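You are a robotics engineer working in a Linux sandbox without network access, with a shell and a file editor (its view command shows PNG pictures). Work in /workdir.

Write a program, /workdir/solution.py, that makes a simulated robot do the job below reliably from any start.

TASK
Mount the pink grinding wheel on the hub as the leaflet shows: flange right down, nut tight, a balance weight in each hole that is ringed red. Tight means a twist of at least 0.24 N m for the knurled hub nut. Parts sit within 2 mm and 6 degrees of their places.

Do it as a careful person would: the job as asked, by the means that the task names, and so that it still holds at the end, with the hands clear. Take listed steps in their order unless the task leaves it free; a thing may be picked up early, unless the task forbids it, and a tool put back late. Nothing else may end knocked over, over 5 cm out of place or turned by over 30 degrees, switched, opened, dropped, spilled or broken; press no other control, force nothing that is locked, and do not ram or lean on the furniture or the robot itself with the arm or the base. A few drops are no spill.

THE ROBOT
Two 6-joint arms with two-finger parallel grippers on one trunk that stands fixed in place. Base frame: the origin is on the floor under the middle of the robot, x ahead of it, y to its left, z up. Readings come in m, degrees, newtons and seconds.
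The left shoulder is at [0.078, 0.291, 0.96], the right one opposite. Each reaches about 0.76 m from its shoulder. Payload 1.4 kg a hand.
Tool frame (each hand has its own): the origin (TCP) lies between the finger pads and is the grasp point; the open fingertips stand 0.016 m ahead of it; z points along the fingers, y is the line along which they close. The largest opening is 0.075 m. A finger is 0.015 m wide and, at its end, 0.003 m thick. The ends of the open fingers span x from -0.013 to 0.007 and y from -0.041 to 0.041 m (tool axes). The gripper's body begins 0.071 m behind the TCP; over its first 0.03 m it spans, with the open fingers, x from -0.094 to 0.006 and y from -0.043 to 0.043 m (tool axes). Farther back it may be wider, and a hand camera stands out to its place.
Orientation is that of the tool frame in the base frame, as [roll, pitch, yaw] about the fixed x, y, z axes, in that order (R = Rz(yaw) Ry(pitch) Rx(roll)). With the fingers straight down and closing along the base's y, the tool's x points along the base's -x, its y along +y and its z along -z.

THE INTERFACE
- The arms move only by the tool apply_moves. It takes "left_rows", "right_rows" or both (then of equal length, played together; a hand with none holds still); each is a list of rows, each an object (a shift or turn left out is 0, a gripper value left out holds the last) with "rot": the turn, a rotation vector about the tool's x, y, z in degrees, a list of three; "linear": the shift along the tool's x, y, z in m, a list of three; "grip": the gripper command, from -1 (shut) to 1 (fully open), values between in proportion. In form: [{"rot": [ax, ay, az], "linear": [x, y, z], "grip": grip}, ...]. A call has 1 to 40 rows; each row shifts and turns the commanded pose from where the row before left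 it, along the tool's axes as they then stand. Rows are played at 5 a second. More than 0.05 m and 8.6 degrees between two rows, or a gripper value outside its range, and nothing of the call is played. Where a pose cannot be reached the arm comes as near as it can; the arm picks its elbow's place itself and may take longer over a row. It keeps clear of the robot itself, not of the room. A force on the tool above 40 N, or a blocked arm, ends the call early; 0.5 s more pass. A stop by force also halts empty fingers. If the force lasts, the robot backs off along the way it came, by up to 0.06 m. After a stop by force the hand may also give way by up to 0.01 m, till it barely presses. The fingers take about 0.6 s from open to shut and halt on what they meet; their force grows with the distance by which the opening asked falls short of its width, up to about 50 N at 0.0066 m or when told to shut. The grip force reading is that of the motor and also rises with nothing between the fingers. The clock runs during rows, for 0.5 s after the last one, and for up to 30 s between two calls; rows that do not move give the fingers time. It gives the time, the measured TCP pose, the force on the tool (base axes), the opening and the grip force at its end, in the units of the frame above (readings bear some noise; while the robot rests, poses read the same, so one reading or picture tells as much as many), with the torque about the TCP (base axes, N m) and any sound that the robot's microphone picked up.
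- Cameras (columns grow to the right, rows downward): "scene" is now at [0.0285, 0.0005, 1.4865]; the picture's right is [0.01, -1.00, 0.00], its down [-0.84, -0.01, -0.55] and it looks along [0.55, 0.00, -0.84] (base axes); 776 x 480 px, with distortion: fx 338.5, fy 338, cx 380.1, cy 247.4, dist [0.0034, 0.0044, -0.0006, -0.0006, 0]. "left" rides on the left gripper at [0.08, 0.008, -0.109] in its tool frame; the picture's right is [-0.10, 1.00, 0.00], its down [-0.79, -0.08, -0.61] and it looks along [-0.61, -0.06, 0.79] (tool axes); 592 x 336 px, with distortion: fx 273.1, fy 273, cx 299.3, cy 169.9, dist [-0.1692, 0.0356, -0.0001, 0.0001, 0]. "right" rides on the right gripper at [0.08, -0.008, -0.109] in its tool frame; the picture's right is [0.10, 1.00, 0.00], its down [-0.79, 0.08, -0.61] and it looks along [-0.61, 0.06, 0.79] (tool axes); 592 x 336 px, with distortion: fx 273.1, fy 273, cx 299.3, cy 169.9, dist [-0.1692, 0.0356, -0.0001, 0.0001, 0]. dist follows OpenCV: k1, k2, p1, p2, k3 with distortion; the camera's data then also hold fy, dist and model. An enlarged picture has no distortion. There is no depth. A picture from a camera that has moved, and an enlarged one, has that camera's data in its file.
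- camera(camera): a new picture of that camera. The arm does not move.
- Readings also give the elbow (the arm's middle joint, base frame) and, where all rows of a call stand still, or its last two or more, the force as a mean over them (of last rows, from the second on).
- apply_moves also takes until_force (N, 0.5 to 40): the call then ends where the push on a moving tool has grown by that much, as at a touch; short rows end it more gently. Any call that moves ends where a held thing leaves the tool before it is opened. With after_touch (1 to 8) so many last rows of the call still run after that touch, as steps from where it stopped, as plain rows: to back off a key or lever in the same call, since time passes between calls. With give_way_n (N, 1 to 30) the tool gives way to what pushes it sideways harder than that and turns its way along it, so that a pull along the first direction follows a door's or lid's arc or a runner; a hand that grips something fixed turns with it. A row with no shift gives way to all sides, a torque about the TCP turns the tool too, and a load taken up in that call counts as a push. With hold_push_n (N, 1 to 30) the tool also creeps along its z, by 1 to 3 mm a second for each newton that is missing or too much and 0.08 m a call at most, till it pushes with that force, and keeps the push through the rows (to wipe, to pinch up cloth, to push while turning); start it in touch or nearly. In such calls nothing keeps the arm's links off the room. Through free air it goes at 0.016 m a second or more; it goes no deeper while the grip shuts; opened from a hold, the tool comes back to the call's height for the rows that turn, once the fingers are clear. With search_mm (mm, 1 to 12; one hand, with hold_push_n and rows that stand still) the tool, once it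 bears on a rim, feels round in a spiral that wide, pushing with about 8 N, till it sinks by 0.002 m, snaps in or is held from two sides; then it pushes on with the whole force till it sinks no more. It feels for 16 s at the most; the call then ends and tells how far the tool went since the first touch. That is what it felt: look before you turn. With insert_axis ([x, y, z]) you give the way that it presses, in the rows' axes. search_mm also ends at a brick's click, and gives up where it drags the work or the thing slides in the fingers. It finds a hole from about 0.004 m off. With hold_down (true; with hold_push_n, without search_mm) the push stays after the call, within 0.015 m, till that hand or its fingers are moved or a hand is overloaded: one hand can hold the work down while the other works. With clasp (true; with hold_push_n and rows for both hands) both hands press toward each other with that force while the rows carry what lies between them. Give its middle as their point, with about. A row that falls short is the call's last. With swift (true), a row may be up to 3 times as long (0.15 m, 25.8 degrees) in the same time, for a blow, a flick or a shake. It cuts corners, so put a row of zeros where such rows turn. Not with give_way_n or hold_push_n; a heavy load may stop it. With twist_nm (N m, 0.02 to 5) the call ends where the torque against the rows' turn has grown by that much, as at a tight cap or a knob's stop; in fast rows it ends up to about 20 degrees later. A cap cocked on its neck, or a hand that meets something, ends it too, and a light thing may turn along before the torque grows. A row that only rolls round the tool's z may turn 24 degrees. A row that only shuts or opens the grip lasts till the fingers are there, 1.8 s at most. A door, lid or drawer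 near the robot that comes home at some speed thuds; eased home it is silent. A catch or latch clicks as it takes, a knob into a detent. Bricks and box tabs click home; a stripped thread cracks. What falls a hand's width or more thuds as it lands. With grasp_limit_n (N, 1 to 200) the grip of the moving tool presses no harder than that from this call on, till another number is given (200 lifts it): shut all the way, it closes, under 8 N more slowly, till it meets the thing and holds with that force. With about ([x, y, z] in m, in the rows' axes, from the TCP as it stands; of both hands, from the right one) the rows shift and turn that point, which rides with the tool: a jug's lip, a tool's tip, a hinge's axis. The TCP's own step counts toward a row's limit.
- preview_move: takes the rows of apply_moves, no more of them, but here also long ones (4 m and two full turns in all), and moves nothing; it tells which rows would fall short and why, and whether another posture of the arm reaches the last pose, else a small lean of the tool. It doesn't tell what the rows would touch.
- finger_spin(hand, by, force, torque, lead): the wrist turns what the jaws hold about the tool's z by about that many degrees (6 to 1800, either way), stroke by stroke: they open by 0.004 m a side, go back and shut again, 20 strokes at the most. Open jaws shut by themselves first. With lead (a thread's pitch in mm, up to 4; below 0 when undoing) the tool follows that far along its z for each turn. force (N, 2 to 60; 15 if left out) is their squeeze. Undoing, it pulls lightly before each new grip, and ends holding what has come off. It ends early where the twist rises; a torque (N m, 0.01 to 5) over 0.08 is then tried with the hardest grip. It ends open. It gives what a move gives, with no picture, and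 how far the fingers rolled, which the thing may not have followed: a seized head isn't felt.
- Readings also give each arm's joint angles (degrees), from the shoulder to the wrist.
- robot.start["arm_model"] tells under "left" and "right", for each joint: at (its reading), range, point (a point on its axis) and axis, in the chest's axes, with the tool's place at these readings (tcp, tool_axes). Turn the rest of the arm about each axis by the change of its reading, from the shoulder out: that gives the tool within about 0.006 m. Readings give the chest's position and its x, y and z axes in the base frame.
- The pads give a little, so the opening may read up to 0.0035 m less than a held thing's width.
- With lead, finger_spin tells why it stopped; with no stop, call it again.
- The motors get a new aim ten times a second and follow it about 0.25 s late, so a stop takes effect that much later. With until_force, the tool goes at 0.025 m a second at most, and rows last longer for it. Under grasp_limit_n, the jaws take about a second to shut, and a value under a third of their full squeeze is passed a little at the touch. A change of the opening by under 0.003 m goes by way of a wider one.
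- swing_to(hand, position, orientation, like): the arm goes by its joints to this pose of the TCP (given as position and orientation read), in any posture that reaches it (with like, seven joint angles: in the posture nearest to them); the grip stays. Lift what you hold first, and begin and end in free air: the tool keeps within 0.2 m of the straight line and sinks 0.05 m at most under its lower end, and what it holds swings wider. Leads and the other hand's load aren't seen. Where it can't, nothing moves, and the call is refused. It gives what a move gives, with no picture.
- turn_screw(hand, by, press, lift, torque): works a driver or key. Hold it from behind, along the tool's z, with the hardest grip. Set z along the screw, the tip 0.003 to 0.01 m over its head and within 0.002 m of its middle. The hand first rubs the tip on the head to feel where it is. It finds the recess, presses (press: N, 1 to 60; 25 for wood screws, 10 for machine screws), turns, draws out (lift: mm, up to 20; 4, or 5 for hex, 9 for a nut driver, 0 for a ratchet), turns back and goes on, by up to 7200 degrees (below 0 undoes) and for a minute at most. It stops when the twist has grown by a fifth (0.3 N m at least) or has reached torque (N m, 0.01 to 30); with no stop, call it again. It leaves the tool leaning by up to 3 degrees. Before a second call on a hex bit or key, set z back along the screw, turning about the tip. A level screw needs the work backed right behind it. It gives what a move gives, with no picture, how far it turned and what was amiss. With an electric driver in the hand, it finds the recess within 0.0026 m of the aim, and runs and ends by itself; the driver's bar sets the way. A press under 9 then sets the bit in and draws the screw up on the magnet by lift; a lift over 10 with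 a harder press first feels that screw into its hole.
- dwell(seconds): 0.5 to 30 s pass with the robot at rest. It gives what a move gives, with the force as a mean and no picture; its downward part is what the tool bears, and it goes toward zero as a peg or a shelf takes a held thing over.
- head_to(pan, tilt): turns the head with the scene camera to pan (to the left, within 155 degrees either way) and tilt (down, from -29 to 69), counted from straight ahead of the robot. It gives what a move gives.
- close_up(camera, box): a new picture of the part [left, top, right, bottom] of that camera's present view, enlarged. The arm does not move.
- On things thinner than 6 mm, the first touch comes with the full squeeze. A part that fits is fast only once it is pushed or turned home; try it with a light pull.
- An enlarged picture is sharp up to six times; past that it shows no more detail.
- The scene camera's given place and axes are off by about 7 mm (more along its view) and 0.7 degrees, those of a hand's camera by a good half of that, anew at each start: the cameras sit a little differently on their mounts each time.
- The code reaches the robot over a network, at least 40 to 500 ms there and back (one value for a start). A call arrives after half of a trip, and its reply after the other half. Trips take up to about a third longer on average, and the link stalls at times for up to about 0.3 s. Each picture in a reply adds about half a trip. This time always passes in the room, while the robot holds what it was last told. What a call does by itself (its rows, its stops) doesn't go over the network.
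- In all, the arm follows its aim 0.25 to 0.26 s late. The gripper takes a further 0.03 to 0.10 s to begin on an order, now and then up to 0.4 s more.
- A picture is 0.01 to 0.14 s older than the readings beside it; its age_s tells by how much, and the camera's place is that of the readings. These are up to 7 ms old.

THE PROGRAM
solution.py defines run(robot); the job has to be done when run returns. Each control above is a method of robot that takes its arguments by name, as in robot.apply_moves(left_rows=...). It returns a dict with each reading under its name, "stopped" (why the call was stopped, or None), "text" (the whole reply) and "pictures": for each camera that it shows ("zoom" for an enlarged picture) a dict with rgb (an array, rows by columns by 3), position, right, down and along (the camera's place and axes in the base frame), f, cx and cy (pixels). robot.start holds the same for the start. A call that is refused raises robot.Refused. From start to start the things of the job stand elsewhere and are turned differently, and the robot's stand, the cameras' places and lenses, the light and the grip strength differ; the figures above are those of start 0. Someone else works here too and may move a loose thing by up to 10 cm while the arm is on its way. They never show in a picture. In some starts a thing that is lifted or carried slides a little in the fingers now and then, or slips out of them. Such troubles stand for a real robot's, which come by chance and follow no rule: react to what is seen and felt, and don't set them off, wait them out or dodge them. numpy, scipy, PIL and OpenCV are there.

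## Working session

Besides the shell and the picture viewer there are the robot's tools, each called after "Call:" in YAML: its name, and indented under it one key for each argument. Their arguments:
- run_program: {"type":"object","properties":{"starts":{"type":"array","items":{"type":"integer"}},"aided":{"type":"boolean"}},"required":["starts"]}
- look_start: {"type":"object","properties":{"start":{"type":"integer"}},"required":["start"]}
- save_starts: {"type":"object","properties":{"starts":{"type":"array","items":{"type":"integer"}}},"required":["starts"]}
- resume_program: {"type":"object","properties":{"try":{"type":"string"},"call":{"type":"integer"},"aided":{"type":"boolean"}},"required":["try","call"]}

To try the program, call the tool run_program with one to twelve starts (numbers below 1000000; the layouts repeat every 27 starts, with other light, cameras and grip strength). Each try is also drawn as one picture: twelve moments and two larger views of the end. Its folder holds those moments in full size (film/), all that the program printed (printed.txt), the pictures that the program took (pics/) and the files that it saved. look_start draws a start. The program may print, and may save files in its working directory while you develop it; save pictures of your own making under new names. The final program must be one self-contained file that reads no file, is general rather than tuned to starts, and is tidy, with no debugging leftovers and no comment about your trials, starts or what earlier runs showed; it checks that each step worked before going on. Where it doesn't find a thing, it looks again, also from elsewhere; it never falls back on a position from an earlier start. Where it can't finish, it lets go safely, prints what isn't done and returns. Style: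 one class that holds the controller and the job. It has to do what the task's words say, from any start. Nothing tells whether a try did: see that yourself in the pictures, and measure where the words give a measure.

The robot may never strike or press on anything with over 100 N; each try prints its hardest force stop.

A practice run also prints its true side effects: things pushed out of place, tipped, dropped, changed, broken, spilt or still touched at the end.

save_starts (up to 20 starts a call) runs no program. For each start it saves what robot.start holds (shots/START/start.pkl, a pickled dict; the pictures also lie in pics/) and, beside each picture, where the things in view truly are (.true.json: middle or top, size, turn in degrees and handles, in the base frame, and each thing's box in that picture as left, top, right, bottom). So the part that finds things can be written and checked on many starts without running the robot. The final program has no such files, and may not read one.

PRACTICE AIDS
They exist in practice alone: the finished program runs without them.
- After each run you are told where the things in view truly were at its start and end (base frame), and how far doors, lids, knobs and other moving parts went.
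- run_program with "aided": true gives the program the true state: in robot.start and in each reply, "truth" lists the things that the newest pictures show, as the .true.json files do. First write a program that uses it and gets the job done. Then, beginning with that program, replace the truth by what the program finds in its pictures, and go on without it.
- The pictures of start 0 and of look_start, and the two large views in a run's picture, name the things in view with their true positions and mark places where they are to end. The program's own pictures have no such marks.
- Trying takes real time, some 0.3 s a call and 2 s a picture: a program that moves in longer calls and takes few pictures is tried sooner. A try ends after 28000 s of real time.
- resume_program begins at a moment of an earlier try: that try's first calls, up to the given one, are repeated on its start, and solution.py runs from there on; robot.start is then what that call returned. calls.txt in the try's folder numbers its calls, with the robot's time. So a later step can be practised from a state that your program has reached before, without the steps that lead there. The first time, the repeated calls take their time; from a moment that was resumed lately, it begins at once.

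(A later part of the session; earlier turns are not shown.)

```bash
cd /workdir && cat src/e_look.py src/h_nut.py src/i_job.py
```

```text
    # ------------------------------------------------------------ looking

    def zoom(self, arm, middle, radius):
        """Enlarged view of a ball around middle, by an arm's camera or (None) the scene's."""
        whole = dict(arm.lens, pose=self.tool(arm) @ arm.lens['pose']) if arm else self.scene
        size = np.array(whole['rgb'].shape[1::-1])
        depth = max((middle - whole['pose'][:3, 3]) @ whole['pose'][:3, 2], 0.05)
        half = size * np.clip(radius * whole['f'] / depth / size[1], 1 / 12, 0.48)
        centre = np.clip(project(whole, middle), half, size - half)
        box = np.r_[centre - half, centre + half].round().astype(int).tolist()
        picture = self.robot.close_up(camera=arm.name if arm else 'scene', box=box)
        view = dict(picture['pictures']['zoom'], pose=whole['pose'], arm=arm, depth=depth)
        view['fingers'] = np.zeros(view['rgb'].shape[:2], np.uint8)
        for hand in [arm] if arm else self.arms:
            for piece in hand_pieces(self.opening(hand))[:-2 if arm else None]:
                view['fingers'] |= patch(view, project(view, carry(self.tool(hand), piece)))
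        return view

    def zoom_on(self, arm, body, pose, span):
        points = carry(pose, part_points(body))
        middle = (points.min(0) + points.max(0)) / 2
        return self.zoom(arm, middle, norm(points - middle, axis=1).max() + span)

    def overview(self, pan):
        """Parks the arms and pictures the part of the bench that they can reach."""
        for arm in self.arms:
            self.park(arm)
        self.note(self.robot.head_to(pan=pan, tilt=55))
        self.scene = as_view(self.robot.camera(camera='scene')['pictures']['scene'])
        return self.zoom(None, np.array([0.5, 0.05, self.bench]), 0.3)

    def restings(self, name):
        """Poses in which a part may rest over a point of the bench, the usual ones first."""
        spins = turn('z', np.arange(0, 360, 12))
        propped = np.vstack(spins[:, None] @ turn('y', np.arange(12, 80, 12)))
        propped[:, 2, 3] = propped[:, 2, :3] @ (-0.0625, 0, 0.008)
        return dict(
            hub=[[turn('z', 180)]],
            wheel=[shift(z=0.074) @ spins[:15] @ turn('y', 90), [shift(z=0.008)], propped],
            flange=[spins[:4]],
            nut=[[np.eye(4)]],
            weight=[[np.eye(4)], spins @ shift(-0.014, 0, 0.006) @ turn('y', 90)])[kind(name)]

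    def examine(self, name, view, pixel):
        """Fits a part at a spot of a wide view: its pose and the share of edges matched."""
        _, _, height, span = CUES[kind(name)]
        body, spot = self.shapes[name], on_level(view, pixel, self.bench + height)
        for radius, top in LEDGES[:len(self.mounted)] if kind(name) == 'weight' else ():
            raised = on_level(view, pixel, self.bench + top + height)
            if norm((raised - self.poses['hub'][:3, 3])[:2]) < radius:
                spot = raised
        close = self.zoom(view['arm'], spot, 1.9 * span)
        prior = belief((30, 30, 4) if span < 0.02 else 30, (1.5, 1.5, 30))
        fits = []
        for restings in self.restings(name):
            guesses = [shift(*spot - (0, 0, height)) @ resting for resting in restings]
            cradled = name == 'wheel' and tilt(guesses[0]) > 80
            others = [(CRADLE, shift(*guesses[0][:3, 3]))] if cradled else []
            pose, matched, _ = locate([close], body, guesses, span, prior, others)
            if body['mark']:
                pose = face_mark(close, body, pose)
                pose, matched, _ = refine([close], body, pose, upright(pose), prior)
            if kind(name) in PROOFS:
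                colour, points, strength = PROOFS[kind(name)]
                shown = sample(tint(close, colour, 3), project(close, carry(pose, points)))
                matched *= np.clip(np.median(shown) / strength, 0, 1)
            fits.append((pose, matched))
            if matched > 0.7:
                break
        return max(fits, key=lambda fit: fit[1])

    def find(self, name, view):
        """Looks for a part among the blobs of its colour that nothing known explains."""
        colour, radius, _, _ = CUES[kind(name)]
        places = on_level(view, np.indices(view['rgb'].shape[1::-1]).T, self.bench)[..., :2]
        within = np.any([norm(places - arm.base[:2], axis=2) < 0.78 for arm in self.arms], 0)
        values = tint(view, colour) * (within & (view['fingers'] == 0))
        if not view['arm']:
            values *= ~self.leaflet(view)
        for other, pose in self.poses.items():
            if kind(name) != 'weight' or kind(other) == 'weight':    # it may lie on the others
                values *= ~patch(view, project(view, carry(pose, part_points(self.shapes[other]))))
        for pixel in spots(values, radius * view['f'] / view['depth'], 5):
            pose, matched = self.examine(name, view, pixel)
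            if matched > MATCHED:
                self.poses[name] = pose
                return True
        return False

    @staticmethod
    def leaflet(view):
        """Mask of the white card that stands behind the work."""
        grey = tint(view, (-1, 1, 0), 1.5)
        bright = cv2.morphologyEx(tint(view, (0, 1, 0)), cv2.MORPH_TOPHAT, np.ones((61, 61)))
        white = (grey > np.percentile(grey, 85) - 0.1) & (bright > 0.3)
        white[0] = True    # closes the outline where the picture cuts it
        cards = regions(white, 31)
        return patch(view, cards[0]) if cards else np.zeros(white.shape, bool)

    def survey(self):
        """Finds the hub, how far the job has got, the loose parts and what else is in the way."""
        self.poses = {name: pose for name, pose in self.poses.items()
                      if name in ('hub', *self.mounted)}
        for self.pan in (self.pan, 20, -20, 0):    # the view that finds the hub sets the frame
            view = self.overview(self.pan)
            if 'hub' in self.poses or self.find('hub', view):
                break
        else:
            raise RuntimeError('the hub is nowhere to be seen')
        self.bench = self.poses['hub'][2, 3]
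        self.take_stock()
        for name in PARTS:
            if name not in self.poses:
                self.find(name, view)
        self.note_clutter(view)

    def search(self, name):
        """Looks for a missing part farther to the sides, and behind the hub with each hand."""
        for side, arm in enumerate(self.arms):
            outward = np.array([0, np.sign(arm.base[1]), 0])
            behind = self.poses['hub'][:3, 3] + (0.05, 0, 0) + 0.05 * outward
            if self.find(name, self.zoom(None, behind + 0.3 * outward, 0.3)):
                return
            azimuths, leans = np.mgrid[-90:91:10, 10:41:15].reshape(2, -1)
            poses = shift(*behind + 0.08 * outward + (0, 0, 0.17)) @ leaning(azimuths, leans)
            costs = self.awkwardness(None, poses, 0.075)[side] + (leans + azimuths * outward[1]) / 10
            self.grip(arm, 0.075)
            self.travel(arm, self.nearest_joints(arm, poses[costs.argmin()]))
            with suppress(RuntimeError):
                self.take_bearings(arm, 0.015)
            found = self.find(name, self.zoom(arm, behind, 0.12))
            self.park(arm)
            if found:
                return
        raise RuntimeError(f'the {name} is nowhere to be seen')

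    def note_clutter(self, view):
        """Covers the leaflet, the block and the wheel's cradle with posts."""
        card = self.leaflet(view)
        foot = [(u, np.flatnonzero(card[:, u])[-1]) for u in np.flatnonzero(card.any(0))[::20]]
        self.clutter = [(x + 0.025 + height / 3, y, 0.03, self.bench + height + 0.04)
                        for x, y, _ in on_level(view, foot, self.bench)
                        for height in (0, 0.08, 0.16, 0.24)]
        wood = tint(view, WOOD, 2) - tint(dict(rgb=cv2.medianBlur(view['rgb'], 101)), WOOD)
        for block in regions((wood - np.median(wood) > 0.26) & ~card, 21)[:4]:
            rim = on_level(view, block[::9], self.bench + 0.022)
            self.clutter += [(x, y, 0.004, z) for x, y, z in rim]
            for name in (self.poses.keys() - self.mounted) & {*PARTS[3:]}:    # these may stand in it
                foot = on_level(view, project(view, self.poses[name][:3, 3]), self.bench + 0.015)
                if (ConvexHull(rim[:, :2]).equations @ (*foot[:2], 1)).max() < -0.008:
                    self.poses[name][:3, 3] = foot
        if 'wheel' in self.poses and tilt(self.poses['wheel']) > 80:
            line = carry(self.poses['wheel'], [(0, y, 0) for y in (-0.05, -0.017, 0.017, 0.05)])
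            self.cradle = [(x, y, 0.028, self.bench + 0.044) for x, y, _ in line]
        self.clutter += self.cradle

    def take_stock(self):
        """Counts the next part as mounted if the scene camera shows it in its place."""
        if 'flange' in self.mounted:    # it may turn within its play
            self.poses['flange'] = self.inspect('flange')[0]
        for name in PARTS[len(self.mounted):][:1]:
            pose, down = self.inspect(name)
            if pose is not None:
                self.poses[name] = pose
            self.threaded = down and name == 'nut'
            if down and (name != 'nut' or self.tight):
                self.mounted.append(name)
        if 'flange' in self.mounted and not self.ringed:
            self.find_rings()

    def inspect(self, name):
        """A part's pose on the hub (None if it isn't there), and whether it is down."""
        seat, body, top = self.seat(name), self.shapes[name], RIMS[kind(name)][0][0] / 1000
        others = [(self.shapes[other], self.poses[other]) for other in ('hub', *self.mounted)
                  if other != name]
        guesses, degrees = [shift(z=top / 2) @ seat], 0.2
        if name in ('wheel', 'flange') and name not in self.mounted:    # these can jam askew
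            spins, degrees = turn('z', np.arange(0, 360, 60)), 10
            guesses += list(guesses[0] @ spins @ turn('x', 12) @ inv(spins))
        view = self.zoom_on(None, body, guesses[0], top / 3)
        pose, _, _ = locate([view], body, guesses, top / 2, belief(10, (degrees, degrees, 3)), others)
        ray = (pose - view['pose'])[:3, 3]
        pose = shift(*ray * ((seat - pose)[:2, 3] @ ray[:2]) / (ray[:2] @ ray[:2])) @ pose
        prior = belief((0.05, 2, 5), (degrees, degrees, 3))
        pose, matched, _ = refine([view], body, pose, pose, prior, others)
        _, aside, height = (pose - seat)[:3, 3] * 1000
        log('INSPECT',name,'q %.2f aside %.1f height %.1f tilt %.1f yaw %.1f'%(matched,aside,height,tilt(pose),heading(inv(seat)@pose)))
        there = matched > 0.55 and abs(aside) < 1.5 + 150 * top
        if name in self.mounted or there and -4 < height < DEPTHS[kind(name)][2] and tilt(pose) < 3:
            rest = shift(z=height / 1000 * (name == 'nut' and not self.tight))
            return seat @ rest @ turn('z', heading(inv(seat) @ pose)), True
        if body['mark']:
            pose = face_mark(view, body, pose, 3)
        return pose if there and height > 0 else None, False

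    def find_rings(self):
        """Notes which holes of the mounted flange are ringed red."""
        pose = self.poses['flange']
        circle = carry(turn('z', np.arange(0, 360, 20)), [(5.2, 0, 10)])[:, 0]
        reds = redness(self.zoom_on(None, self.shapes['flange'], pose, 0.005), pose,
                       [circle + (x, y, 0) for x, y in FLANGE_HOLES])
        log('REDS',reds)
        self.ringed = [FLANGE_HOLES[i] for i in np.argsort(reds)[-2:]]

    def calibrate(self, arm):
        """Learns from the fingers where the camera sits, and from the hub where the arm is."""
        self.grip(arm, 0.075)
        hub, body = self.poses['hub'], self.shapes['hub']
        azimuths, leans = np.meshgrid(np.arange(-90, 91, 5), (20, 30, 40))
        poses = shift(*hub[:3, 3] + (0, 0, 0.06)) @ leaning(azimuths, leans) @ shift(0.03, 0, -0.17)
        for roll in (-30, 30, 0, -50, 50):
            options = self.joints_for(arm, poses).reshape(-1, 6)
            ease = np.minimum(margin(options), 15) - np.nan_to_num(abs(options[:, 5] - roll))
            self.travel(arm, options[ease.argmax()])
            if not arm.sightings and not self.find_fingers(arm):
                continue
            wrist = self.tool(arm) @ inv(HAND)
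            errors = [0] if arm.sightings else [-12, -6, 0, 6, 12]
            guesses = [wrist @ turn('x', x) @ turn('y', y) @ inv(wrist) @ hub
                       for x in errors for y in errors]
            for view_span, span in ((0.04 + max(errors) / 300, 0.03), (0.005, 0.005)):
                view = self.zoom_on(arm, body, np.mean(guesses, 0), view_span)
                seen, matched, _ = locate([view], body, guesses, span, belief(30, 6))
                guesses = [seen]
            if matched > 0.6:
                self.reconcile(arm, seen, hub)
            if len(arm.sightings) == 2:
                break
        self.park(arm)
        if not arm.sightings:
            raise RuntimeError(f'the {arm.name} camera does not find the hub')

    def find_fingers(self, arm):
        tool = self.tool(arm)
        view = self.zoom(arm, carry(tool, (-0.01, 0, -0.01)), 0.036)
        view.pop('fingers')
        seen, matched, _ = locate([view], finger_shape(self.opening(arm)), [tool], 0.025,
                                  belief(10, 0.1))
        if matched > MATCHED:
            arm.lens['pose'] = inv(seen) @ view['pose']
        return matched > MATCHED

    def reconcile(self, arm, seen, known):
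        """Fits the arm's joint zeros and place to all its sightings of things known."""
        arm.sightings.append((self.joints(arm), inv(self.tool(arm)) @ seen, known))
        scale = 1 / np.r_[[0.002] * 3, np.radians([0.6] * 3)]

        def misfit(x):
            return np.concatenate([x[:3] / 0.4, x[3:6] / 3, x[6:] / 0.012] + [
                gap(shift(*x[6:]) @ forward(arm, joints + x[:6]) @ relative, pose) * scale
                for joints, relative, pose in arm.sightings])

        best = least_squares(misfit, np.zeros(9)).x
        arm.zero = best[:6]
        arm.offset = arm.stand = shift(*best[6:])


    # ------------------------------------------------------------ the nut

    def longest_stroke(self):
        """The arm, and its grasps in clockwise order, that turn the nut farthest in one go."""
        options, lean_costs = grasps('nut')
        free = self.awkwardness('nut', self.poses['nut'] @ options, OPENINGS['nut'], 0.02) < 4
        strokes = []
        for arm, first, lean in np.argwhere(free):
            turns = first - np.arange(len(options))
            turns = turns[:free[arm, turns, lean].argmin()]
            strokes.append((len(turns) - 3 * lean_costs[lean], self.arms[arm], options[turns, lean]))
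        return max(strokes, key=lambda stroke: stroke[0])[1:]

    def twist_to(self, arm, poses, limit):
        """Turns the gripped nut through tool poses: the torque then read, or None if stopped."""
        commands, _ = self.lead(arm, np.vstack([self.joints(arm), self.joints_for(arm, poses)]))
        if not self.play(arm, self.pace(arm, commands[1:], 1) + [commands[-1]] * 2, twist_nm=limit):
            return self.state[arm.name + '_moment'][2]

    def stroke(self, arm, poses, enough):
        """One clockwise stroke with the nut gripped anew; as twist_to.

        Given a torque that is enough, it goes step by step and ends there.
        """
        self.grip(arm, 0)
        if abs(self.opening(arm) - WIDTHS['nut']) > 0.003:
            raise RuntimeError('the fingers missed the nut')
        for part in poses[1:, None] if enough else [poses[1:]]:
            torque = self.twist_to(arm, part, 2 * TWIST if enough else TWIST / 2)
            if torque is None or enough and torque > enough:
                break
        self.ease(arm)
        self.grip(arm, OPENINGS['nut'])
        return torque

    def screw(self):
        """Runs the nut down its thread and tightens it."""
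        arm, grips = self.longest_stroke()
        self.grip(arm, OPENINGS['nut'])
        self.travel(arm, self.joints_for(arm, self.poses['nut'] @ grips[0] @ shift(z=-0.035)))
        self.take_bearings(arm, 0.02)
        arm.engaged = True
        self.straight(arm, self.poses['nut'] @ grips[0])
        idle, enough = [0.15], None    # what the joints' friction alone makes the torque read
        for _ in range(int(MOST_TURNS * 48 / len(grips))):
            self.settle(arm, self.poses['nut'] @ grips[0], 2.5, 2, 3, lambda: self.follow_nut(arm))
            poses = self.poses['nut'] @ grips
            torque = self.stroke(arm, shift(z=-0.001) @ poses, enough)
            if enough and torque is not None and torque > enough:
                self.follow_nut(arm)
                self.tight = (self.poses['nut'] - self.seat('nut'))[2, 3] < 0.0015
                return self.back_out(arm)
            if torque is None or torque > np.median(idle) + TWIST / 3:
                enough = np.median(idle) + TWIST
            else:
                idle, enough = idle + [torque], None
            reached = norm(poses - self.tool(arm), axis=(1, 2)).argmin()
            self.follow(arm, self.joints_for(arm, poses[reached::-1]))
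        raise RuntimeError('the nut does not get tight')

    def follow_nut(self, arm):
        """Looks how far down its thread the nut has come."""
        self.take_bearings(arm, 0.006)
        guess = self.seat('nut')
        guess[2, 3] = self.poses['nut'][2, 3]
        view = self.zoom_on(arm, self.shapes['nut'], guess, 0.006)
        pose, matched, _ = locate([view], self.shapes['nut'], [guess], 0.004, belief((0.05, 0.05, 4), 0.3))
        if matched > 0.3:
            self.poses['nut'] = pose

    # ------------------------------------------------------------ the job

    def advance(self, name, tries):
        """Does the next thing that a part needs."""
        for arm in self.arms:
            if not arm.sightings:
                self.calibrate(arm)
        if name not in self.poses:
            self.search(name)
        if name == 'nut' and self.threaded:
            return self.screw()
        away = (self.poses[name] - self.seat(name))[:3, 3] * 1000
        if name in ('wheel', 'flange') and norm(away) < RIMS[name][-1][0] - 2:
            self.jams[name] += 1
            if self.jams[name] % 3:    # every third time it is taken off and put on anew
                return self.press_home(name)
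        if name == 'first weight':
            self.pair_weights()
        fallen = name == 'wheel' and self.poses[name][2, 3] < self.bench + 0.06
        manners = [kind(name)] + ['ring'] * int(fallen)
        cost, manner, arm, grasp, end = min(self.plan(name, manner) for manner in manners)
        log('PLAN',name,'%.1f'%cost,arm.name,'lean %.0f'%(180-tilt(grasp)),self.joints_for(arm,self.poses[name]@grasp).round(),self.joints_for(arm,end@grasp).round(),end[:3,3]*1000)
        if cost > 300:
            raise RuntimeError(f'there is no safe way to grip the {name}')
        self.pick(arm, name, manner, grasp, min(0.015 + 0.005 * tries, 0.04))
        try:
            self.deliver(arm, end)
        except RuntimeError:
            if not arm.held or self.on_hub(arm):
                raise
            self.deliver(arm, end)    # a second go is safer than putting it back

    def let_go(self, arm):
        """Frees a hand after a failed step; its load stays on the hub or goes back where it was."""
        if arm.held and self.on_hub(arm):
            self.release(arm)
        elif arm.held:
            arm.offset, arm.hold, pose = arm.origin
            self.set_down(arm, pose)
        elif arm.engaged:
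            self.grip(arm, max(self.opening(arm), min(self.opening(arm) + 0.015, 0.044)))
            self.back_out(arm)

    def work(self):
        tries = dict.fromkeys(PARTS, 0)
        while max(tries.values()) <= MOST_TRIES:
            name = PARTS[len(self.mounted)]
            tries[name] += 1
            try:
                for arm in self.arms:
                    self.let_go(arm)
                self.survey()
                if len(self.mounted) == len(PARTS):
                    return print('Done: wheel, flange, nut and both weights are mounted.')
                name = PARTS[len(self.mounted)]
                if tries[name] <= MOST_TRIES:
                    self.advance(name, tries[name])
            except (RuntimeError, self.robot.Refused) as problem:
                log('PROBLEM',problem)
                print(f'While mounting the {name}: {problem}.')
        for arm in self.arms:
            with suppress(RuntimeError, self.robot.Refused):
                self.let_go(arm)
                self.park(arm)
        print('Not mounted:', ', '.join(PARTS[len(self.mounted):]))


def run(robot):
    WheelMounter(robot).work()
```

```bash
cd /workdir && cat src/b_vision.py; cat tools/dev.py tools/build.sh tools/sm.py tools/lg.sh
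```

```text
# ---------------------------------------------------------------- pictures
# A view is a picture's dict with 'pose' (right, down, along, position) added.

RED, BLUE, YELLOW, WOOD = (1, -2, 1), (-1, 0, 1), (-1, 3, -2), (-1, 3.5, -2)    # see tint


def as_view(picture, frame=np.eye(4)):
    pose = np.eye(4)
    pose[:3] = np.transpose([picture[key] for key in ('right', 'down', 'along', 'position')])
    return dict(picture, pose=inv(frame) @ pose)


def project(view, points):
    local = (points - view['pose'][:3, 3]) @ view['pose'][:3, :3]
    flat = local[..., :2] / np.maximum(local[..., 2:], 0.01)
    k1, k2 = view.get('dist', (0, 0))[:2]
    r2 = (flat ** 2).sum(-1, keepdims=True)
    return flat * (1 + k1 * r2 + k2 * r2 ** 2) * view['f'] + (view['cx'], view['cy'])


def on_level(view, pixels, height):
    """Where the rays through pixels of an undistorted view meet a level plane."""
    flat = (np.asarray(pixels, float) - (view['cx'], view['cy'])) / view['f']
    rays = np.concatenate([flat, np.ones_like(flat[..., :1])], -1) @ view['pose'][:3, :3].T
    return view['pose'][:3, 3] + rays * (height - view['pose'][2, 3]) / rays[..., 2:]


def sample(image, pixels):
    grid = pixels.reshape(len(pixels), -1, 2).astype(np.float32)
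    values = cv2.remap(image, grid[..., 0], grid[..., 1], cv2.INTER_LINEAR,
                       borderMode=cv2.BORDER_REPLICATE)
    return values.reshape(pixels.shape[:-1] + image.shape[2:])


def visible(view, points, bodies):
    """Which points neither the fingers nor any (shape, pose) of bodies hide."""
    rays = view['pose'][:3, 3] - points
    rays /= norm(rays, axis=1, keepdims=True)
    probes = points[:, None] + rays[:, None] * np.geomspace(0.0005, 0.13, 44)[:, None]
    hidden = np.zeros(len(points), bool)
    for body, pose in bodies:
        local = carry(inv(pose), probes) * 1000
        radius = np.hypot(local[..., 0], local[..., 1])
        for bore, profile in body['solids']:
            outer, heights = np.transpose(profile)
            inside = radius < np.interp(local[..., 2], heights, outer, 0, 0) - 0.03
            hidden |= (inside & (radius >= bore)).any(1)
    if 'fingers' in view:
        hidden |= sample(view['fingers'], project(view, points)) > 0
    return ~hidden


def outline(view, body, pose, others=()):
    """Points on a shape's visible edges, their pixels and the edges' normals there."""
    eye = carry(inv(pose), view['pose'][:3, 3]) * 1000
    density = view['f'] / norm(eye) / 5
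    points, tangents, lines = [], [], list(body['lines'])
    for r, z, x, y in body['rings']:
        a = np.linspace(0, 2 * np.pi, int(np.clip(2 * np.pi * r * density, 10, 140)), False)
        points.append(np.c_[x + r * np.cos(a), y + r * np.sin(a), z + 0 * a])
        tangents.append(np.c_[-np.sin(a), np.cos(a), 0 * a])
    for r, low, high in body['sides']:
        for side in (-1, 1):
            a = np.arctan2(eye[1], eye[0]) + side * np.arccos(r / max(r, norm(eye[:2])))
            lines.append([(r * np.cos(a), r * np.sin(a), z) for z in (low, high)])
    for corners in map(np.array, lines):
        for a, b in zip(corners, corners[1:]):
            count = int(np.clip(norm(b - a) * density, 2, 30))
            points.append(np.linspace(a, b, count + 2)[1:-1])
            tangents.append(np.tile((b - a) / norm(b - a), (count, 1)))
    points = carry(pose, np.vstack(points) / 1000)
    shown = visible(view, points, [(body, pose), *others])
    points, tangents = points[shown], np.vstack(tangents)[shown] @ pose[:3, :3].T
    pixels = project(view, points)
    normals = (project(view, points + 1e-5 * tangents) - pixels)[:, ::-1] * (1, -1)
    return points, pixels, normals / (norm(normals, axis=1, keepdims=True) + 1e-12)


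def toned(rgb):
    return cv2.GaussianBlur(16 * np.sqrt(rgb.astype(np.float32) + 8), (0, 0), 0.7)


def edge_offsets(view, pixels, normals, reach):
    """Distance along each normal to the likeliest edge, and that edge's weight."""
    if 'toned' not in view:
        view['toned'] = toned(view['rgb'])
    steps = np.arange(-reach - 1, reach + 1.1, 0.5)
    across = pixels[:, None] + normals[:, None] * steps[:, None]
    along = (normals[:, ::-1] * (1, -1))[:, None]
    colour = sum(sample(view['toned'], across + along * d) for d in (-2, 0, 2)) / 3
    slope = norm(colour[:, 2:] - colour[:, :-2], axis=2)
    before, here, after, steps = slope[:, :-2], slope[:, 1:-1], slope[:, 2:], steps[2:-2]
    peaks = (here > before) & (here >= after) & (here > 2.5)
    best = (peaks * np.sqrt(here) * np.exp(-(steps / reach) ** 2)).argmax(1)
    at = np.arange(len(pixels)), best
    fine = 0.25 * (before - after)[at] / np.minimum((before + after - 2 * here)[at], -1e-6)
    return np.where(peaks[at], steps[best] + fine, 0), peaks[at] * np.minimum(here[at] / 10, 1)


def edge_equations(view, body, pose, others, reach):
    points, pixels, normals = outline(view, body, pose, others)
    height, width = view['rgb'].shape[:2]
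    inside = ((pixels > 2) & (pixels < (width - 3, height - 3))).all(1)
    points, pixels, normals = points[inside], pixels[inside], normals[inside]
    if not len(points):
        return np.zeros((0, 6)), np.zeros(0), np.zeros(0)
    pull = np.stack([((project(view, points + step) - pixels) * normals).sum(1) * 1e6
                     for step in np.eye(3) * 1e-6], 1)
    return (np.c_[pull, np.cross(points - pose[:3, 3], pull)],
            *edge_offsets(view, pixels, normals, reach))


def refine(views, body, pose, expected, prior, others=(), reaches=(9, 7, 5, 4, 3, 2.5, 2.5)):
    """Fits a shape to the edges near it: pose, share of matched edge, information."""
    for reach in reaches:
        parts = [edge_equations(view, body, pose, others, reach) for view in views]
        rows, offsets, weights = map(np.concatenate, zip(*parts))
        step = np.zeros(6)
        for spread in reach * np.array([0.5, 0.5, 0.25, 0.25, 0.25]):
            trust = weights / (1 + ((offsets - rows @ step) / spread) ** 2) ** 2 / spread
            information = rows.T @ (rows * trust[:, None])
            step = np.linalg.solve(information + prior,
                                   rows.T @ (trust * offsets) + prior @ gap(pose, expected))
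        pose = moved(pose, step)
    matched = np.sqrt(weights) @ (np.abs(offsets - rows @ step) < 0.9)
    return pose, matched / (len(weights) + 10), information


def edge_maps(view):
    """At half size, how clearly an edge faces each of twelve directions."""
    if 'edges' not in view:
        image = toned(cv2.resize(view['rgb'], None, fx=0.5, fy=0.5, interpolation=cv2.INTER_AREA))
        dx, dy = cv2.Sobel(image, -1, 1, 0) / 8, cv2.Sobel(image, -1, 0, 1) / 8
        power = (dx ** 2 + dy ** 2).sum(2) + 1e-6
        shares = [((dx * np.cos(a) + dy * np.sin(a)) ** 2).sum(2) / power
                  for a in np.arange(12, dtype=np.float32) * np.float32(np.pi / 12)]
        view['edges'] = [cv2.GaussianBlur(share ** 4 * power / (power + 12), (0, 0), 1)
                         for share in shares]
    return view['edges']


def slide(view, body, pose, span, others=()):
    """Best matches of a shape shifted across and along the view by up to span."""
    eye, axes = view['pose'][:3, 3], view['pose'][:3, :3]
    depth = (pose[:3, 3] - eye) @ axes[:, 2]
    half = int(np.clip(span * view['f'] / depth / 2, 2, 110))
    maps = [np.pad(edges, half, constant_values=0.15) for edges in edge_maps(view)]
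    size, found = np.array(view['edges'][0].shape[::-1]), []
    count = min(int(span / depth / 0.03), 4)
    for scale in 1 + 0.03 * np.arange(-count, count + 1):
        trial = shift(*(pose[:3, 3] - eye) * (scale - 1)) @ pose
        points, pixels, normals = outline(view, body, trial, others)
        cells = np.round(pixels / 2 - 0.25).astype(int)
        inside = ((cells >= 0) & (cells < size)).all(1)
        if inside.sum() < 8:
            continue
        bins = np.round(np.arctan2(normals[:, 1], normals[:, 0]) / np.pi * 12).astype(int) % 12
        score = sum(maps[k][v:v + 2 * half + 1, u:u + 2 * half + 1]
                    for (u, v), k in zip(cells[inside], bins[inside])) / inside.sum()
        v, u = np.unravel_index(score.argmax(), score.shape)
        metres = 2 * (points[inside].mean(0) - eye) @ axes[:, 2] / view['f']
        found.append((score.max(), shift(*axes[:, :2] @ (u - half, v - half) * metres) @ trial))
    return found


def locate(views, body, guesses, span, prior, others=()):
    """Searches around each guess, then refines the best matches; as refine."""
    found = [(score, pose, guess) for guess in guesses
             for score, pose in slide(views[0], body, guess, span, others)]
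    found = sorted(found, key=lambda match: -match[0])[:3] or [(0, guesses[0], guesses[0])]
    return max((refine(views, body, pose, guess, prior, others) for _, pose, guess in found),
               key=lambda fit: fit[1])


def tint(view, mix, blur=1.0):
    """A mix of the logarithms of red, green and blue, counted from the picture's median."""
    smooth = cv2.GaussianBlur(view['rgb'].astype(np.float32), (0, 0), blur)
    values = np.log(smooth + 10) @ np.float32(mix)
    return values - np.median(values)


def patch(view, pixels):
    """Mask of the convex patch around pixels."""
    mask = np.zeros(view['rgb'].shape[:2], np.uint8)
    cv2.fillConvexPoly(mask, cv2.convexHull(np.int32(pixels)), 1)
    return cv2.dilate(mask, np.ones((7, 7), np.uint8)) > 0


def spots(values, size, count):
    """Pixels of the strongest blobs of about that radius."""
    score = cv2.GaussianBlur(values, (0, 0), size / 2) - cv2.GaussianBlur(values, (0, 0), size * 1.5)
    for _ in range(count):
        _, strength, _, pixel = cv2.minMaxLoc(score)
        if strength > 0.04:
            yield pixel
        cv2.circle(score, pixel, int(2 * size), 0, -1)


def regions(mask, least):
    """Outlines of a mask's regions that are wider than least (holes filled), largest first."""
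    def outlines(image):
        return cv2.findContours(image, cv2.RETR_EXTERNAL, cv2.CHAIN_APPROX_NONE)[0]

    filled = cv2.fillPoly(np.uint8(mask), outlines(np.uint8(mask)), 1)
    wide = cv2.morphologyEx(filled, cv2.MORPH_OPEN, np.ones((least, least)))
    return [line[:, 0] for line in sorted(outlines(wide), key=cv2.contourArea, reverse=True)]


def redness(view, pose, points):
    """Mean redness over each group of points, given in millimetres in a part's frame."""
    return sample(tint(view, RED), project(view, carry(pose, np.array(points) / 1000))).mean(-1)


def face_mark(view, body, pose, degrees=None):
    """The pose turned about its axis so that the shape's red mark lies on the one seen."""
    x, z, pitch = body['mark']
    spins = turn('z', np.arange(0, 360, degrees or pitch))
    marks = carry(spins, [(x + d, 0, z) for d in (-1, 0, 1)])
    return pose @ spins[redness(view, pose, marks).argmax()]

# ======== dev hooks
import pickle,time,traceback,os
np.set_printoptions(precision=2,suppress=True,linewidth=200)
_LOG=[None];_N=[0];_M=[None];_FITS=[]
def log(*a):
    if _LOG[0] is None: _LOG[0]=open('log.txt','w')
    print(f'[{_N[0]} t{_M[0].state["t"] if _M[0] else 0}]',*a,file=_LOG[0],flush=True)
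def mm(step): return np.r_[step[:3]*1000,np.degrees(step[3:])].round(1)
class _Count:
    def __init__(s,r): s.r=r;s.start=r.start;s.Refused=r.Refused
    def __getattr__(s,n):
        def f(**k):
            _N[0]+=1
            r=getattr(s.r,n)(**k)
            extra=[l for l in r.get('text','').split('\n') if l and not l.startswith(('t:','stops so','left_','right_','chest','head pan','left joints','right joints'))]
            if extra and n not in('close_up','camera'): log('TEXT',n,extra)
            if r.get('truth'): s.truth=r['truth']
            return r
        return f
_init=WheelMounter.__init__
def _i(self,robot):
    _LOG[0]=None;_N[0]=0;_init(self,_Count(robot));_M[0]=self
WheelMounter.__init__=_i
_locate=locate
def locate(views,body,guesses,span,prior,others=()):
    r=_locate(views,body,guesses,span,prior,others)
    nm=([k for k,v in _M[0].shapes.items() if v is body]+['x'])[0].split()[-1]
    log('  fit',nm,'q %.2f'%r[1],'d',mm(gap(guesses[0],r[0])),'at',(r[0][:3,3]*1000).round(1),'tilt %.1f'%tilt(r[0]))
    ims=[]
    for v in views:
        im=v['rgb'][...,::-1].copy()
        for P,c in((guesses[0],(255,0,255)),(r[0],(0,255,0))):
            for u,w in outline(v,body,P,others)[1][::(3 if c[0] else 1)]:
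                if 0<=u<im.shape[1]-1 and 0<=w<im.shape[0]-1: im[int(w):int(w)+2,int(u):int(u)+2]=c
        ims.append(cv2.resize(im,(592,336)) if len(views)>1 else im)
    cv2.imwrite('fit%04d_%s.jpg'%(_N[0],nm),np.hstack(ims))
    if KEEP: pickle.dump(([{k:x for k,x in v.items() if k not in('toned','edges')} for v in views],body,guesses,span,prior,others),open('fit%04d_%s.pkl'%(_N[0],nm),'wb'))
    return r
KEEP=False
def _wrap(name,after=None,before=None):
    f=getattr(WheelMounter,name,None)
    if f is None: return
    def g(self,*a,**k):
        b=before(self,*a,**k) if before else None
        r=f(self,*a,**k)
        if after: after(self,r,b,*a,**k)
        return r
    setattr(WheelMounter,name,g)
_wrap('tap',lambda s,r,b,arm,step:log('    tap',step,'got',s.joints(arm)-b),lambda s,arm,step:s.joints(arm))
_wrap('follow',lambda s,r,b,arm,path,*a,**k:log('    follow',arm.name[0],len(np.atleast_2d(path)),s.joints(arm).round(0),'err',s.joints(arm)-np.atleast_2d(path)[-1],'bias',arm.bias.round(1),'lag',arm.friction.round(1)))
_wrap('settle',lambda s,r,b,arm,goal,*a,**k:log('  settle',_N[0]-b,'calls, left',mm(gap(s.tool(arm)@arm.hold,goal))),lambda *a,**k:_N[0])
def _sight(s,r,b,arm):
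    r=s.tool(arm)@arm.hold;S=s.seat(arm.held);log('  SIGHT from seat',mm(gap(S,r))[:3],'axis',np.degrees(r[:2,2]*np.sign(r[2,2])-S[:2,2]).round(1),'yaw %.1f'%heading(inv(S)@r))
_wrap('sight',_sight)
_wrap('dip',lambda s,r,b,arm,d:log('    dip',d,'got',s.joints(arm)-b,'lead',arm.command-s.joints(arm)-s.sag(arm,s.joints(arm))),lambda s,arm,d:s.joints(arm))
_wrap('work_in',lambda s,r,b,arm,*d:log('    work_in',d[1:],'got',s.joints(arm)-b,'lead',arm.command-s.joints(arm)-s.sag(arm,s.joints(arm))),lambda s,arm,*d:s.joints(arm))
_wrap('twist_to',lambda s,r,b,arm,p,*k:log('  TWIST',len(p),r if r is None else round(r,2),'Mz',s.state[arm.name+'_moment'][2],'nut h %.1f'%((s.poses['nut']-s.seat('nut'))[2,3]*1000)))
_wrap('seated',lambda s,r,b,n:log('SEATED',n,r))
_wrap('grip',lambda s,r,b,arm,*a,**k:log('  grip',a,s.opening(arm),s.state[arm.name+'_grasp_force']))
_wrap('reconcile',lambda s,r,b,arm,*a:log('  reconcile',arm.zero,arm.offset[:3,3]*1000,'res',[mm(gap(s.tool(arm,q)@x,p)) for q,x,p in arm.sightings]))
for _n in('survey','calibrate','pick','place','screw','set_down','release'):
    _wrap(_n,None,lambda s,*a,_n=_n,**k:log(_n.upper(),[getattr(x,'name',x) for x in a if not isinstance(x,np.ndarray)]))
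def checkpoint(m,tag):
    pickle.dump({k:v for k,v in m.__dict__.items() if k not in('robot','state')},open(f'cp_{tag}.pkl','wb'));log('CHECKPOINT',tag)
def restore(robot,path,n=0):
    m=WheelMounter.__new__(WheelMounter);m.__dict__=pickle.load(open(path,'rb'));m.robot=_Count(robot);m.state=robot.start;_M[0]=m;_N[0]=n
    m.__dict__.setdefault('pan',0);m.__dict__.setdefault('jams',dict(wheel=0,flange=0))
    for a in m.arms: a.__dict__.setdefault('manner',None)
    for a in m.arms: a.__dict__.setdefault('friction',np.array([0.45, 1.3, 0.9, 1.4, 1.2, 1.05]))
    return m
def truth(m,cam='scene',names=('wheel','flange','nut','weight')):
    r=m.robot.camera(camera=cam);t=r.get('truth') or []
    t=t['things'] if isinstance(t,dict) else t
    for x in t:
        if x['name'].split()[-1] in names: log('TRUTH',x['name'],x['centre'],'yaw',x['yaw'],'tilt',x['tilt'])
def _cp(m,tag):
    d={k:v for k,v in m.__dict__.items() if k not in('robot','state')};d['state']={k:v for k,v in m.state.items() if k!='pictures'}
    pickle.dump(d,open(f'cp{_N[0]:04d}_{tag}.pkl','wb'))
_wrap('advance',None,lambda s,name,*a:_cp(s,name.split()[0]))
import re
_play=WheelMounter.play;_take=WheelMounter.take_command;_LAST=[None]
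def _p(self,arm,commands,**o):
    _LAST[0]=np.vstack([arm.command,commands]);return _play(self,arm,commands,**o)
def _t(self,arm):
    import sys
    if sys._getframe(1).f_code.co_name=='park': return _take(self,arm)
    txt=self.state['text'];r=re.search(r'in row (\d+)',txt)
    if 'torque grew' not in txt:
        k=int(r.group(1)) if r else len(_LAST[0])-1
        log('  STOPPED at',self.joints(arm).round(1),'F',self.state[arm.name+'_wrist_force'],'rows',len(_LAST[0])-1,_LAST[0][max(k-2,0):k+1,1:4].round(1).tolist())
    _take(self,arm)
    if 'torque grew' not in txt: log('  RESYNC at',self.joints(arm).round(1),'cmd',arm.command.round(1),'F',self.state[arm.name+'_wrist_force'])
WheelMounter.play=_p;WheelMounter.take_command=_t
def resume(robot):
    """Restores whichever saved checkpoint matches the present readings."""
    import glob
    def d(f):
        s=pickle.load(open(f,'rb')).get('state')
        return 1e9 if not s else abs(s['t']-robot.start['t'])/100+sum(norm(np.subtract(s[k],robot.start[k])) for k in('left_joint angles','right_joint angles'))
    f=min(glob.glob('/workdir/data/cp/s*_[0-9]*.pkl'),key=d)
    m=restore(robot,f,int(f.split('_')[-1][:-4]));log('RESUMED',f,d(f));return m
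import json
_PL=[None]
_play2=WheelMounter.play
def _p2(self,arm,commands,**o):
    import sys
    before=self.joints(arm);c0=arm.command.copy();who=sys._getframe(1).f_code.co_name
    load=self.sag(arm,before)-arm.bias;held=arm.held;bias=arm.bias.copy();lag=arm.friction.copy()
    r=_play2(self,arm,commands,**o)
    if _PL[0] is None or _PL[0][1] is not self: _PL[0]=(open('plays.jsonl','w'),self)
    R=lambda x:np.round(x,3).tolist()
    print(json.dumps(dict(n=_N[0],who=who,arm=arm.name,before=R(before),c0=R(c0),cmds=R(np.atleast_2d(commands)),after=R(self.joints(arm)),held=held,load=R(self.sag(arm,self.joints(arm))-arm.bias),bias=R(bias),lag=R(lag),stopped=bool(r),eng=arm.engaged,F=self.state[arm.name+'_wrist_force'],M=self.state[arm.name+'_moment'])),file=_PL[0][0],flush=True)
    return r
WheelMounter.play=_p2
def fresh(robot):
    """A new controller in the middle of an earlier try."""
    s=dict(pickle.load(open('/workdir/shots/0/start.pkl','rb')));s.update(robot.start)
    s['pictures']={c:robot.camera(camera=c)['pictures'][c] for c in('left','right','scene')}
    class W:
        start=s;Refused=robot.Refused
        def __getattr__(_,n): return getattr(robot,n)
    m=WheelMounter(W())
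    for a in m.arms: _take(m,a)
    return m
def until(m,count,n=6,first=True):
    for i in range(n):
        try:
            if i or not first:
                for a in m.arms: m.let_go(a)
                m.survey()
            if len(m.mounted)>=count: break
            m.advance(PARTS[len(m.mounted)],1)
        except RuntimeError as p: log('PROBLEM',p)
    print(m.mounted)
#!/bin/bash
# build.sh            -> final solution.py
# build.sh dev [e.py] -> with logging hooks (and an experiment's run())
cd /workdir
if [ "$1" = dev ]; then cat src/*.py tools/dev.py $2 > solution.py; else cat src/*.py > solution.py; fi
python3 -c "import ast;ast.parse(open('solution.py').read())"
python3 tools/smoke.py && echo smoke ok
# sm.py RUN : one compact line per stage for each start of a run
import sys,glob,re
for d in sorted(glob.glob(f'/workdir/runs/{sys.argv[1]}_start*'),key=lambda d:int(d.split('start')[-1])):
    if len(sys.argv)>2 and d.split('start')[-1] not in sys.argv[2:]: continue
    out=[];cur='';tw=[]
    try: L=open(d+'/log.txt').read().split('\n')
    except OSError: continue
    for l in L:
        m=re.match(r'\[(\d+) t([\d.]+)\] +(.*)',l)
        if not m: continue
        n,t,x=m.groups();w=x.split()
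        if w[0]=='PLAN':
            i=2 if 'weight' not in x else 3
            out.append(f'\n  #{n} {w[1][:2]} {w[i+1][0]}{w[i+3]} c{w[i]}:')
        elif w[0]=='SCREW': out.append(f'\n  #{n} screw:')
        elif w[0]=='TWIST': tw.append(w[2])
        elif w[0]=='settle' and not tw and int(w[1])>0: out.append('s'+w[1])
        elif w[0] in('dip','work_in','PLACE','SET_DOWN','RELEASE'): out.append({'dip':'d','work_in':'W','PLACE':'|','SET_DOWN':'|DOWN','RELEASE':'R'}[w[0]])
        elif w[0]=='INSPECT':
            if tw: out.append(f'{len(tw)}x ..'+' '.join(tw[-5:]));tw=[]
            i=w.index('q');out.append(f'<{w[1][:2]} {w[i+1][1:]} {w[i+3]} {w[i+5]}>')
        elif w[0]=='PROBLEM': out.append(f'\n  #{n} !! {x[8:]}')
        elif w[0]=='TEXT' and 'torque grew' not in x: out.append(f'(#{n} {x[18:90]})')
    print('==',d.split('/')[-1],' '.join(out))
#!/bin/bash
# lg.sh RUN START FROM_PATTERN [exclude regex] : log from first match on
sed -n "/$3/,\$p" /workdir/runs/$1_start$2/log.txt | grep -Ev "${4:-^$}" | sed 's/  */ /g; s/\[ /[/g; s/ \]/]/g' | cut -c1-${W:-150}
```

```bash
cd /workdir && awk -F'[][ ]' '$2>=519 && $2<=600' runs/062_start85/log.txt | grep -v ' fit ' | sed 's/  */ /g; s/\[ /[/g; s/ \]/]/g' | cut -c1-190 | head -70
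```

```text
[519 t796.8] PLAN second weight 13.5 right lean 40 [21. 27. 140. -35. -36. -37.] [22. 62. 52. 49. -38. 101.] [529.24 27.94 818.3]
[519 t796.8] PICK ['right', 'second weight', 'weight', 0.015]
[520 t800.8] grip (0.075,) 0.0751 0.0
[521 t806.2] follow r 2 [16. 15. 142. -22. -39. -42.] err [-0.5 -0.03 -0.07 0.14 -0.35 -0.77] bias [0. -0. -0.1 0.1 0. 0.2] lag [0.8 1.7 0.7 1.4 1.2 1.1]
[523 t807.9] grip (0.034,) 0.034 0.1
[524 t810.1] follow r 1 [17. 20. 146. -30. -38. -41.] err [-0.06 -0.18 -0.02 0.56 -0.12 -0.17] bias [0. 0. -0.1 -0. 0.1 0.2] lag [0.8 1.7 0.7 1.5 1.2 1.1]
[525 t810.1] settle 1 calls, left [0.4 1.3 -0.3 0.1 -0.3 -0.1]
[526 t812.8] follow r 1 [22. 28. 143. -39. -35. -36.] err [0.21 -0.03 0.47 0.07 0.26 0.63] bias [0. 0. -0.2 -0. 0. 0.1] lag [0.8 1.7 0.8 1.5 1.2 1.]
[528 t814.9] follow r 1 [22. 28. 143. -40. -35. -36.] err [-0.19 -0.05 -0.06 -0.25 -0.07 -0.32] bias [0. 0. -0.2 -0. 0. 0.1] lag [0.8 1.7 0.8 1.5 1.2 1.]
[530 t817.3] tap [0.16 0. 0. 0.52 0. 0.] got [0.47 0.05 -0.02 0.77 0.34 0.25]
[532 t819.2] tap [0. 0. 0. -0.36 0.12 0.] got [-0.09 -0.02 -0.03 -0.36 -0.13 -0.08]
[533 t819.2] settle 7 calls, left [-0.2 0.1 -1.2 0.3 0.5 0.4]
[534 t820.9] grip (0,) 0.0104 50.7
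[535 t823.6] follow r 2 [22. 15. 142. -26. -34. -36.] err [-0.06 0.67 0.26 -0.72 0.05 -0.11] bias [0. -0.2 -0.2 0.2 0. 0.1] lag [0.8 1.8 0.8 1.6 1.2 1.]
[535 t823.6] PLACE ['right']
[537 t833.3] follow r 3 [21. 62. 41. 63. -38. 101.] err [-0.69 2.52 -1.7 1.58 -0.2 0.48] bias [0. -0.5 0.1 -0.2 0.1 -0.1] lag [0.8 1.6 0.7 1.5 1.2 1.]
[538 t835.3] follow r 1 [22. 60. 49. 54. -38. 101.] err [0.33 -0.62 0.66 -1.1 0.09 0.07] bias [-0.1 -0.3 -0.1 0.2 0.1 -0.1] lag [0.7 1.5 0.6 1.4 1.2 1.]
[542 t835.3] SIGHT from seat [-1. 1.4 40.9] axis [-0.7 -1.9] yaw -74.6
[543 t839.4] follow r 1 [22. 63. 49. 51. -37. 101.] err [-0.3 0.15 0.44 -0.37 0.17 -0.12] bias [-0.1 -0.3 -0.1 0.3 0.1 -0.1] lag [0.7 1.5 0.6 1.3 1.1 1.]
[545 t839.4] SIGHT from seat [-1.3 0.4 6.9] axis [2.5 -3.4] yaw -74.5
[546 t842.3] follow r 1 [23. 61. 50. 51. -34. 101.] err [0.11 -1.11 1.23 -0.36 -0.15 0.06] bias [-0.2 -0.1 -0.1 0.3 0.1 -0.1] lag [0.7 1.4 0.6 1.3 1.1 1.]
[548 t842.3] SIGHT from seat [2.8 0.2 15.4] axis [-4. -3.9] yaw -74.4
[549 t845.1] follow r 1 [23. 62. 48. 55. -32. 104.] err [-0.22 0.19 -0.08 0.63 0.02 -0.02] bias [-0.1 -0.1 -0.1 0.1 0.1 -0.1] lag [0.7 1.4 0.6 1.2 1.1 1.]
[551 t845.1] SIGHT from seat [-3.9 -1.1 7.9] axis [-0.4 -0.2] yaw -76.1
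[552 t847.4] tap [0. 0. 0. -1.11 0.16 0.21] got [0.14 0.33 -0.17 -1.18 -0.37 0.33]
[554 t847.4] SIGHT from seat [0.3 1.2 6.] axis [-2.1 -1.5] yaw -76.4
[555 t850.0] follow r 1 [24. 62. 47. 55. -32. 104.] err [0.04 -1.1 1.91 -0.99 0.07 -0.05] bias [-0.1 0. -0.3 0.3 0.1 -0.1] lag [0.7 1.4 0.7 1.3 1.1 1.]
[557 t850.0] SIGHT from seat [-2. 0.3 13.4] axis [-1. -0.7] yaw -76.4
[558 t852.9] tap [-0.08 0.38 0. -0.79 0.14 0.] got [-0.41 0.65 0. -0.79 -0.21 -0.09]
[560 t852.9] SIGHT from seat [0.4 -1.1 7.6] axis [-1. -0.9] yaw -76.6
[561 t855.7] tap [0. -0.15 0. -0.17 -0.43 -0.2] got [-0.34 0.19 0.03 0.01 -0.7 -0.73]
[563 t855.7] SIGHT from seat [-0.9 -0.9 7.3] axis [-0.9 -1.5] yaw -76.1
[564 t858.6] tap [0.06 -0.29 0. -0.3 0. 0.41] got [0.15 -0.32 1.04 -1.22 -0.53 0.37]
[566 t858.6] SIGHT from seat [0.6 -0.1 6.9] axis [-1.5 -2.8] yaw -76.5
[567 t861.5] follow r 1 [23. 63. 45. 56. -32. 103.] err [-0.2 -0.87 -0.15 -0.36 -0.04 -0.14] bias [-0.1 0.2 -0.3 0.4 0.1 -0.1] lag [0.7 1.5 0.7 1.4 1.1 1.]
[569 t861.5] SIGHT from seat [3.3 -0.6 20.7] axis [-3. -1.1] yaw -76.2
[570 t864.2] follow r 1 [23. 64. 45. 56. -33. 103.] err [0.13 -0.08 0.43 -0.18 -0.01 0.13] bias [-0.1 0.2 -0.3 0.4 0.1 -0.1] lag [0.7 1.5 0.7 1.4 1.1 1.]
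[572 t864.2] SIGHT from seat [-1.1 -0.7 7.6] axis [-1.6 -1.8] yaw -76.3
[573 t866.4] tap [0. 0. 0. -0.38 0. 0.24] got [-0.08 0.35 -0.52 -0.39 0. 0.27]
[575 t866.4] SIGHT from seat [0.9 0.1 7.4] axis [-1.4 -1.3] yaw -76.3
[576 t869.2] tap [0. -0.27 0. 0.2 -0.1 0.] got [-0.01 -0.58 0.09 0.13 0.03 -0.18]
[578 t869.2] SIGHT from seat [1.7 0.5 13.] axis [-1.9 -1.5] yaw -76.4
[579 t872.1] tap [0. 0.35 0. 0.07 -0.09 0.] got [-0.05 0.3 0.58 0.17 -0.53 0.18]
[581 t872.1] SIGHT from seat [-1.6 -0.3 7.4] axis [-0.4 -1.5] yaw -76.4
[582 t874.9] tap [0. -0.32 0. -0.42 0.16 0.] got [-0.16 0.23 -0.41 0.25 0.13 -0.22]
[584 t874.9] SIGHT from seat [-1.4 -0.6 7.3] axis [-0.5 -1.3] yaw -76.4
[585 t877.7] tap [0. -0.28 0. -0.42 0. 0.] got [-0.03 -0.17 0.29 -0.58 0.03 0.19]
[587 t877.7] SIGHT from seat [-0.3 -0.1 6.9] axis [-1.1 -1.8] yaw -76.5
[587 t877.7] settle 47 calls, left [1.1 0.4 3.6 -1.8 1.1 1.5]
[588 t881.5] dip 0.012 got [0.1 0.89 -0.42 -0.26 -0.78 -0.07] lead [-0.06 2.54 0.13 0.84 0.76 -0.12]
[590 t881.5] SIGHT from seat [0.3 1.2 6.1] axis [-1.2 -2.5] yaw -76.5
[591 t889.0] work_in (2.5,) got [-0.24 1.44 -1.05 -0.06 -1.38 0.02] lead [0.24 -0.44 1.62 1.01 3.29 -0.07]
[593 t889.0] SIGHT from seat [0.7 2.1 0.] axis [0.4 -3.3] yaw -76.6
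[595 t891.0] TEXT apply_moves ['stopped in row 25 (right hand): the force on the tool passed its limit at 40 N (the readings are from after the stop); the commanded pose is now the measured 
[595 t896.5] STOPPED at [22.7 70. 39.1 57.2 -35.6 102.8] F [12.0, 2.7, 1.2] rows 30 [[72.5, 36.2, 59.8], [72.5, 36.7, 61.3], [72.5, 36.6, 62.8]]
[596 t897.4] RESYNC at [22.6 68.4 39.8 55.6 -35.9 102.6] cmd [22.6 70.1 38.7 57.5 -35.7 102.7] F [-12.3, -3.9, -0.3]
[596 t897.4] work_in () got [-0.01 2.82 -4.89 1.16 -0.32 -0.96] lead [0.1 1.63 -0.7 1.62 0.3 0.15]
[599 t897.4] SIGHT from seat [0.7 2. 1.1] axis [-1.1 -3.9] yaw -76.0
[599 t897.4] RELEASE ['right']
```

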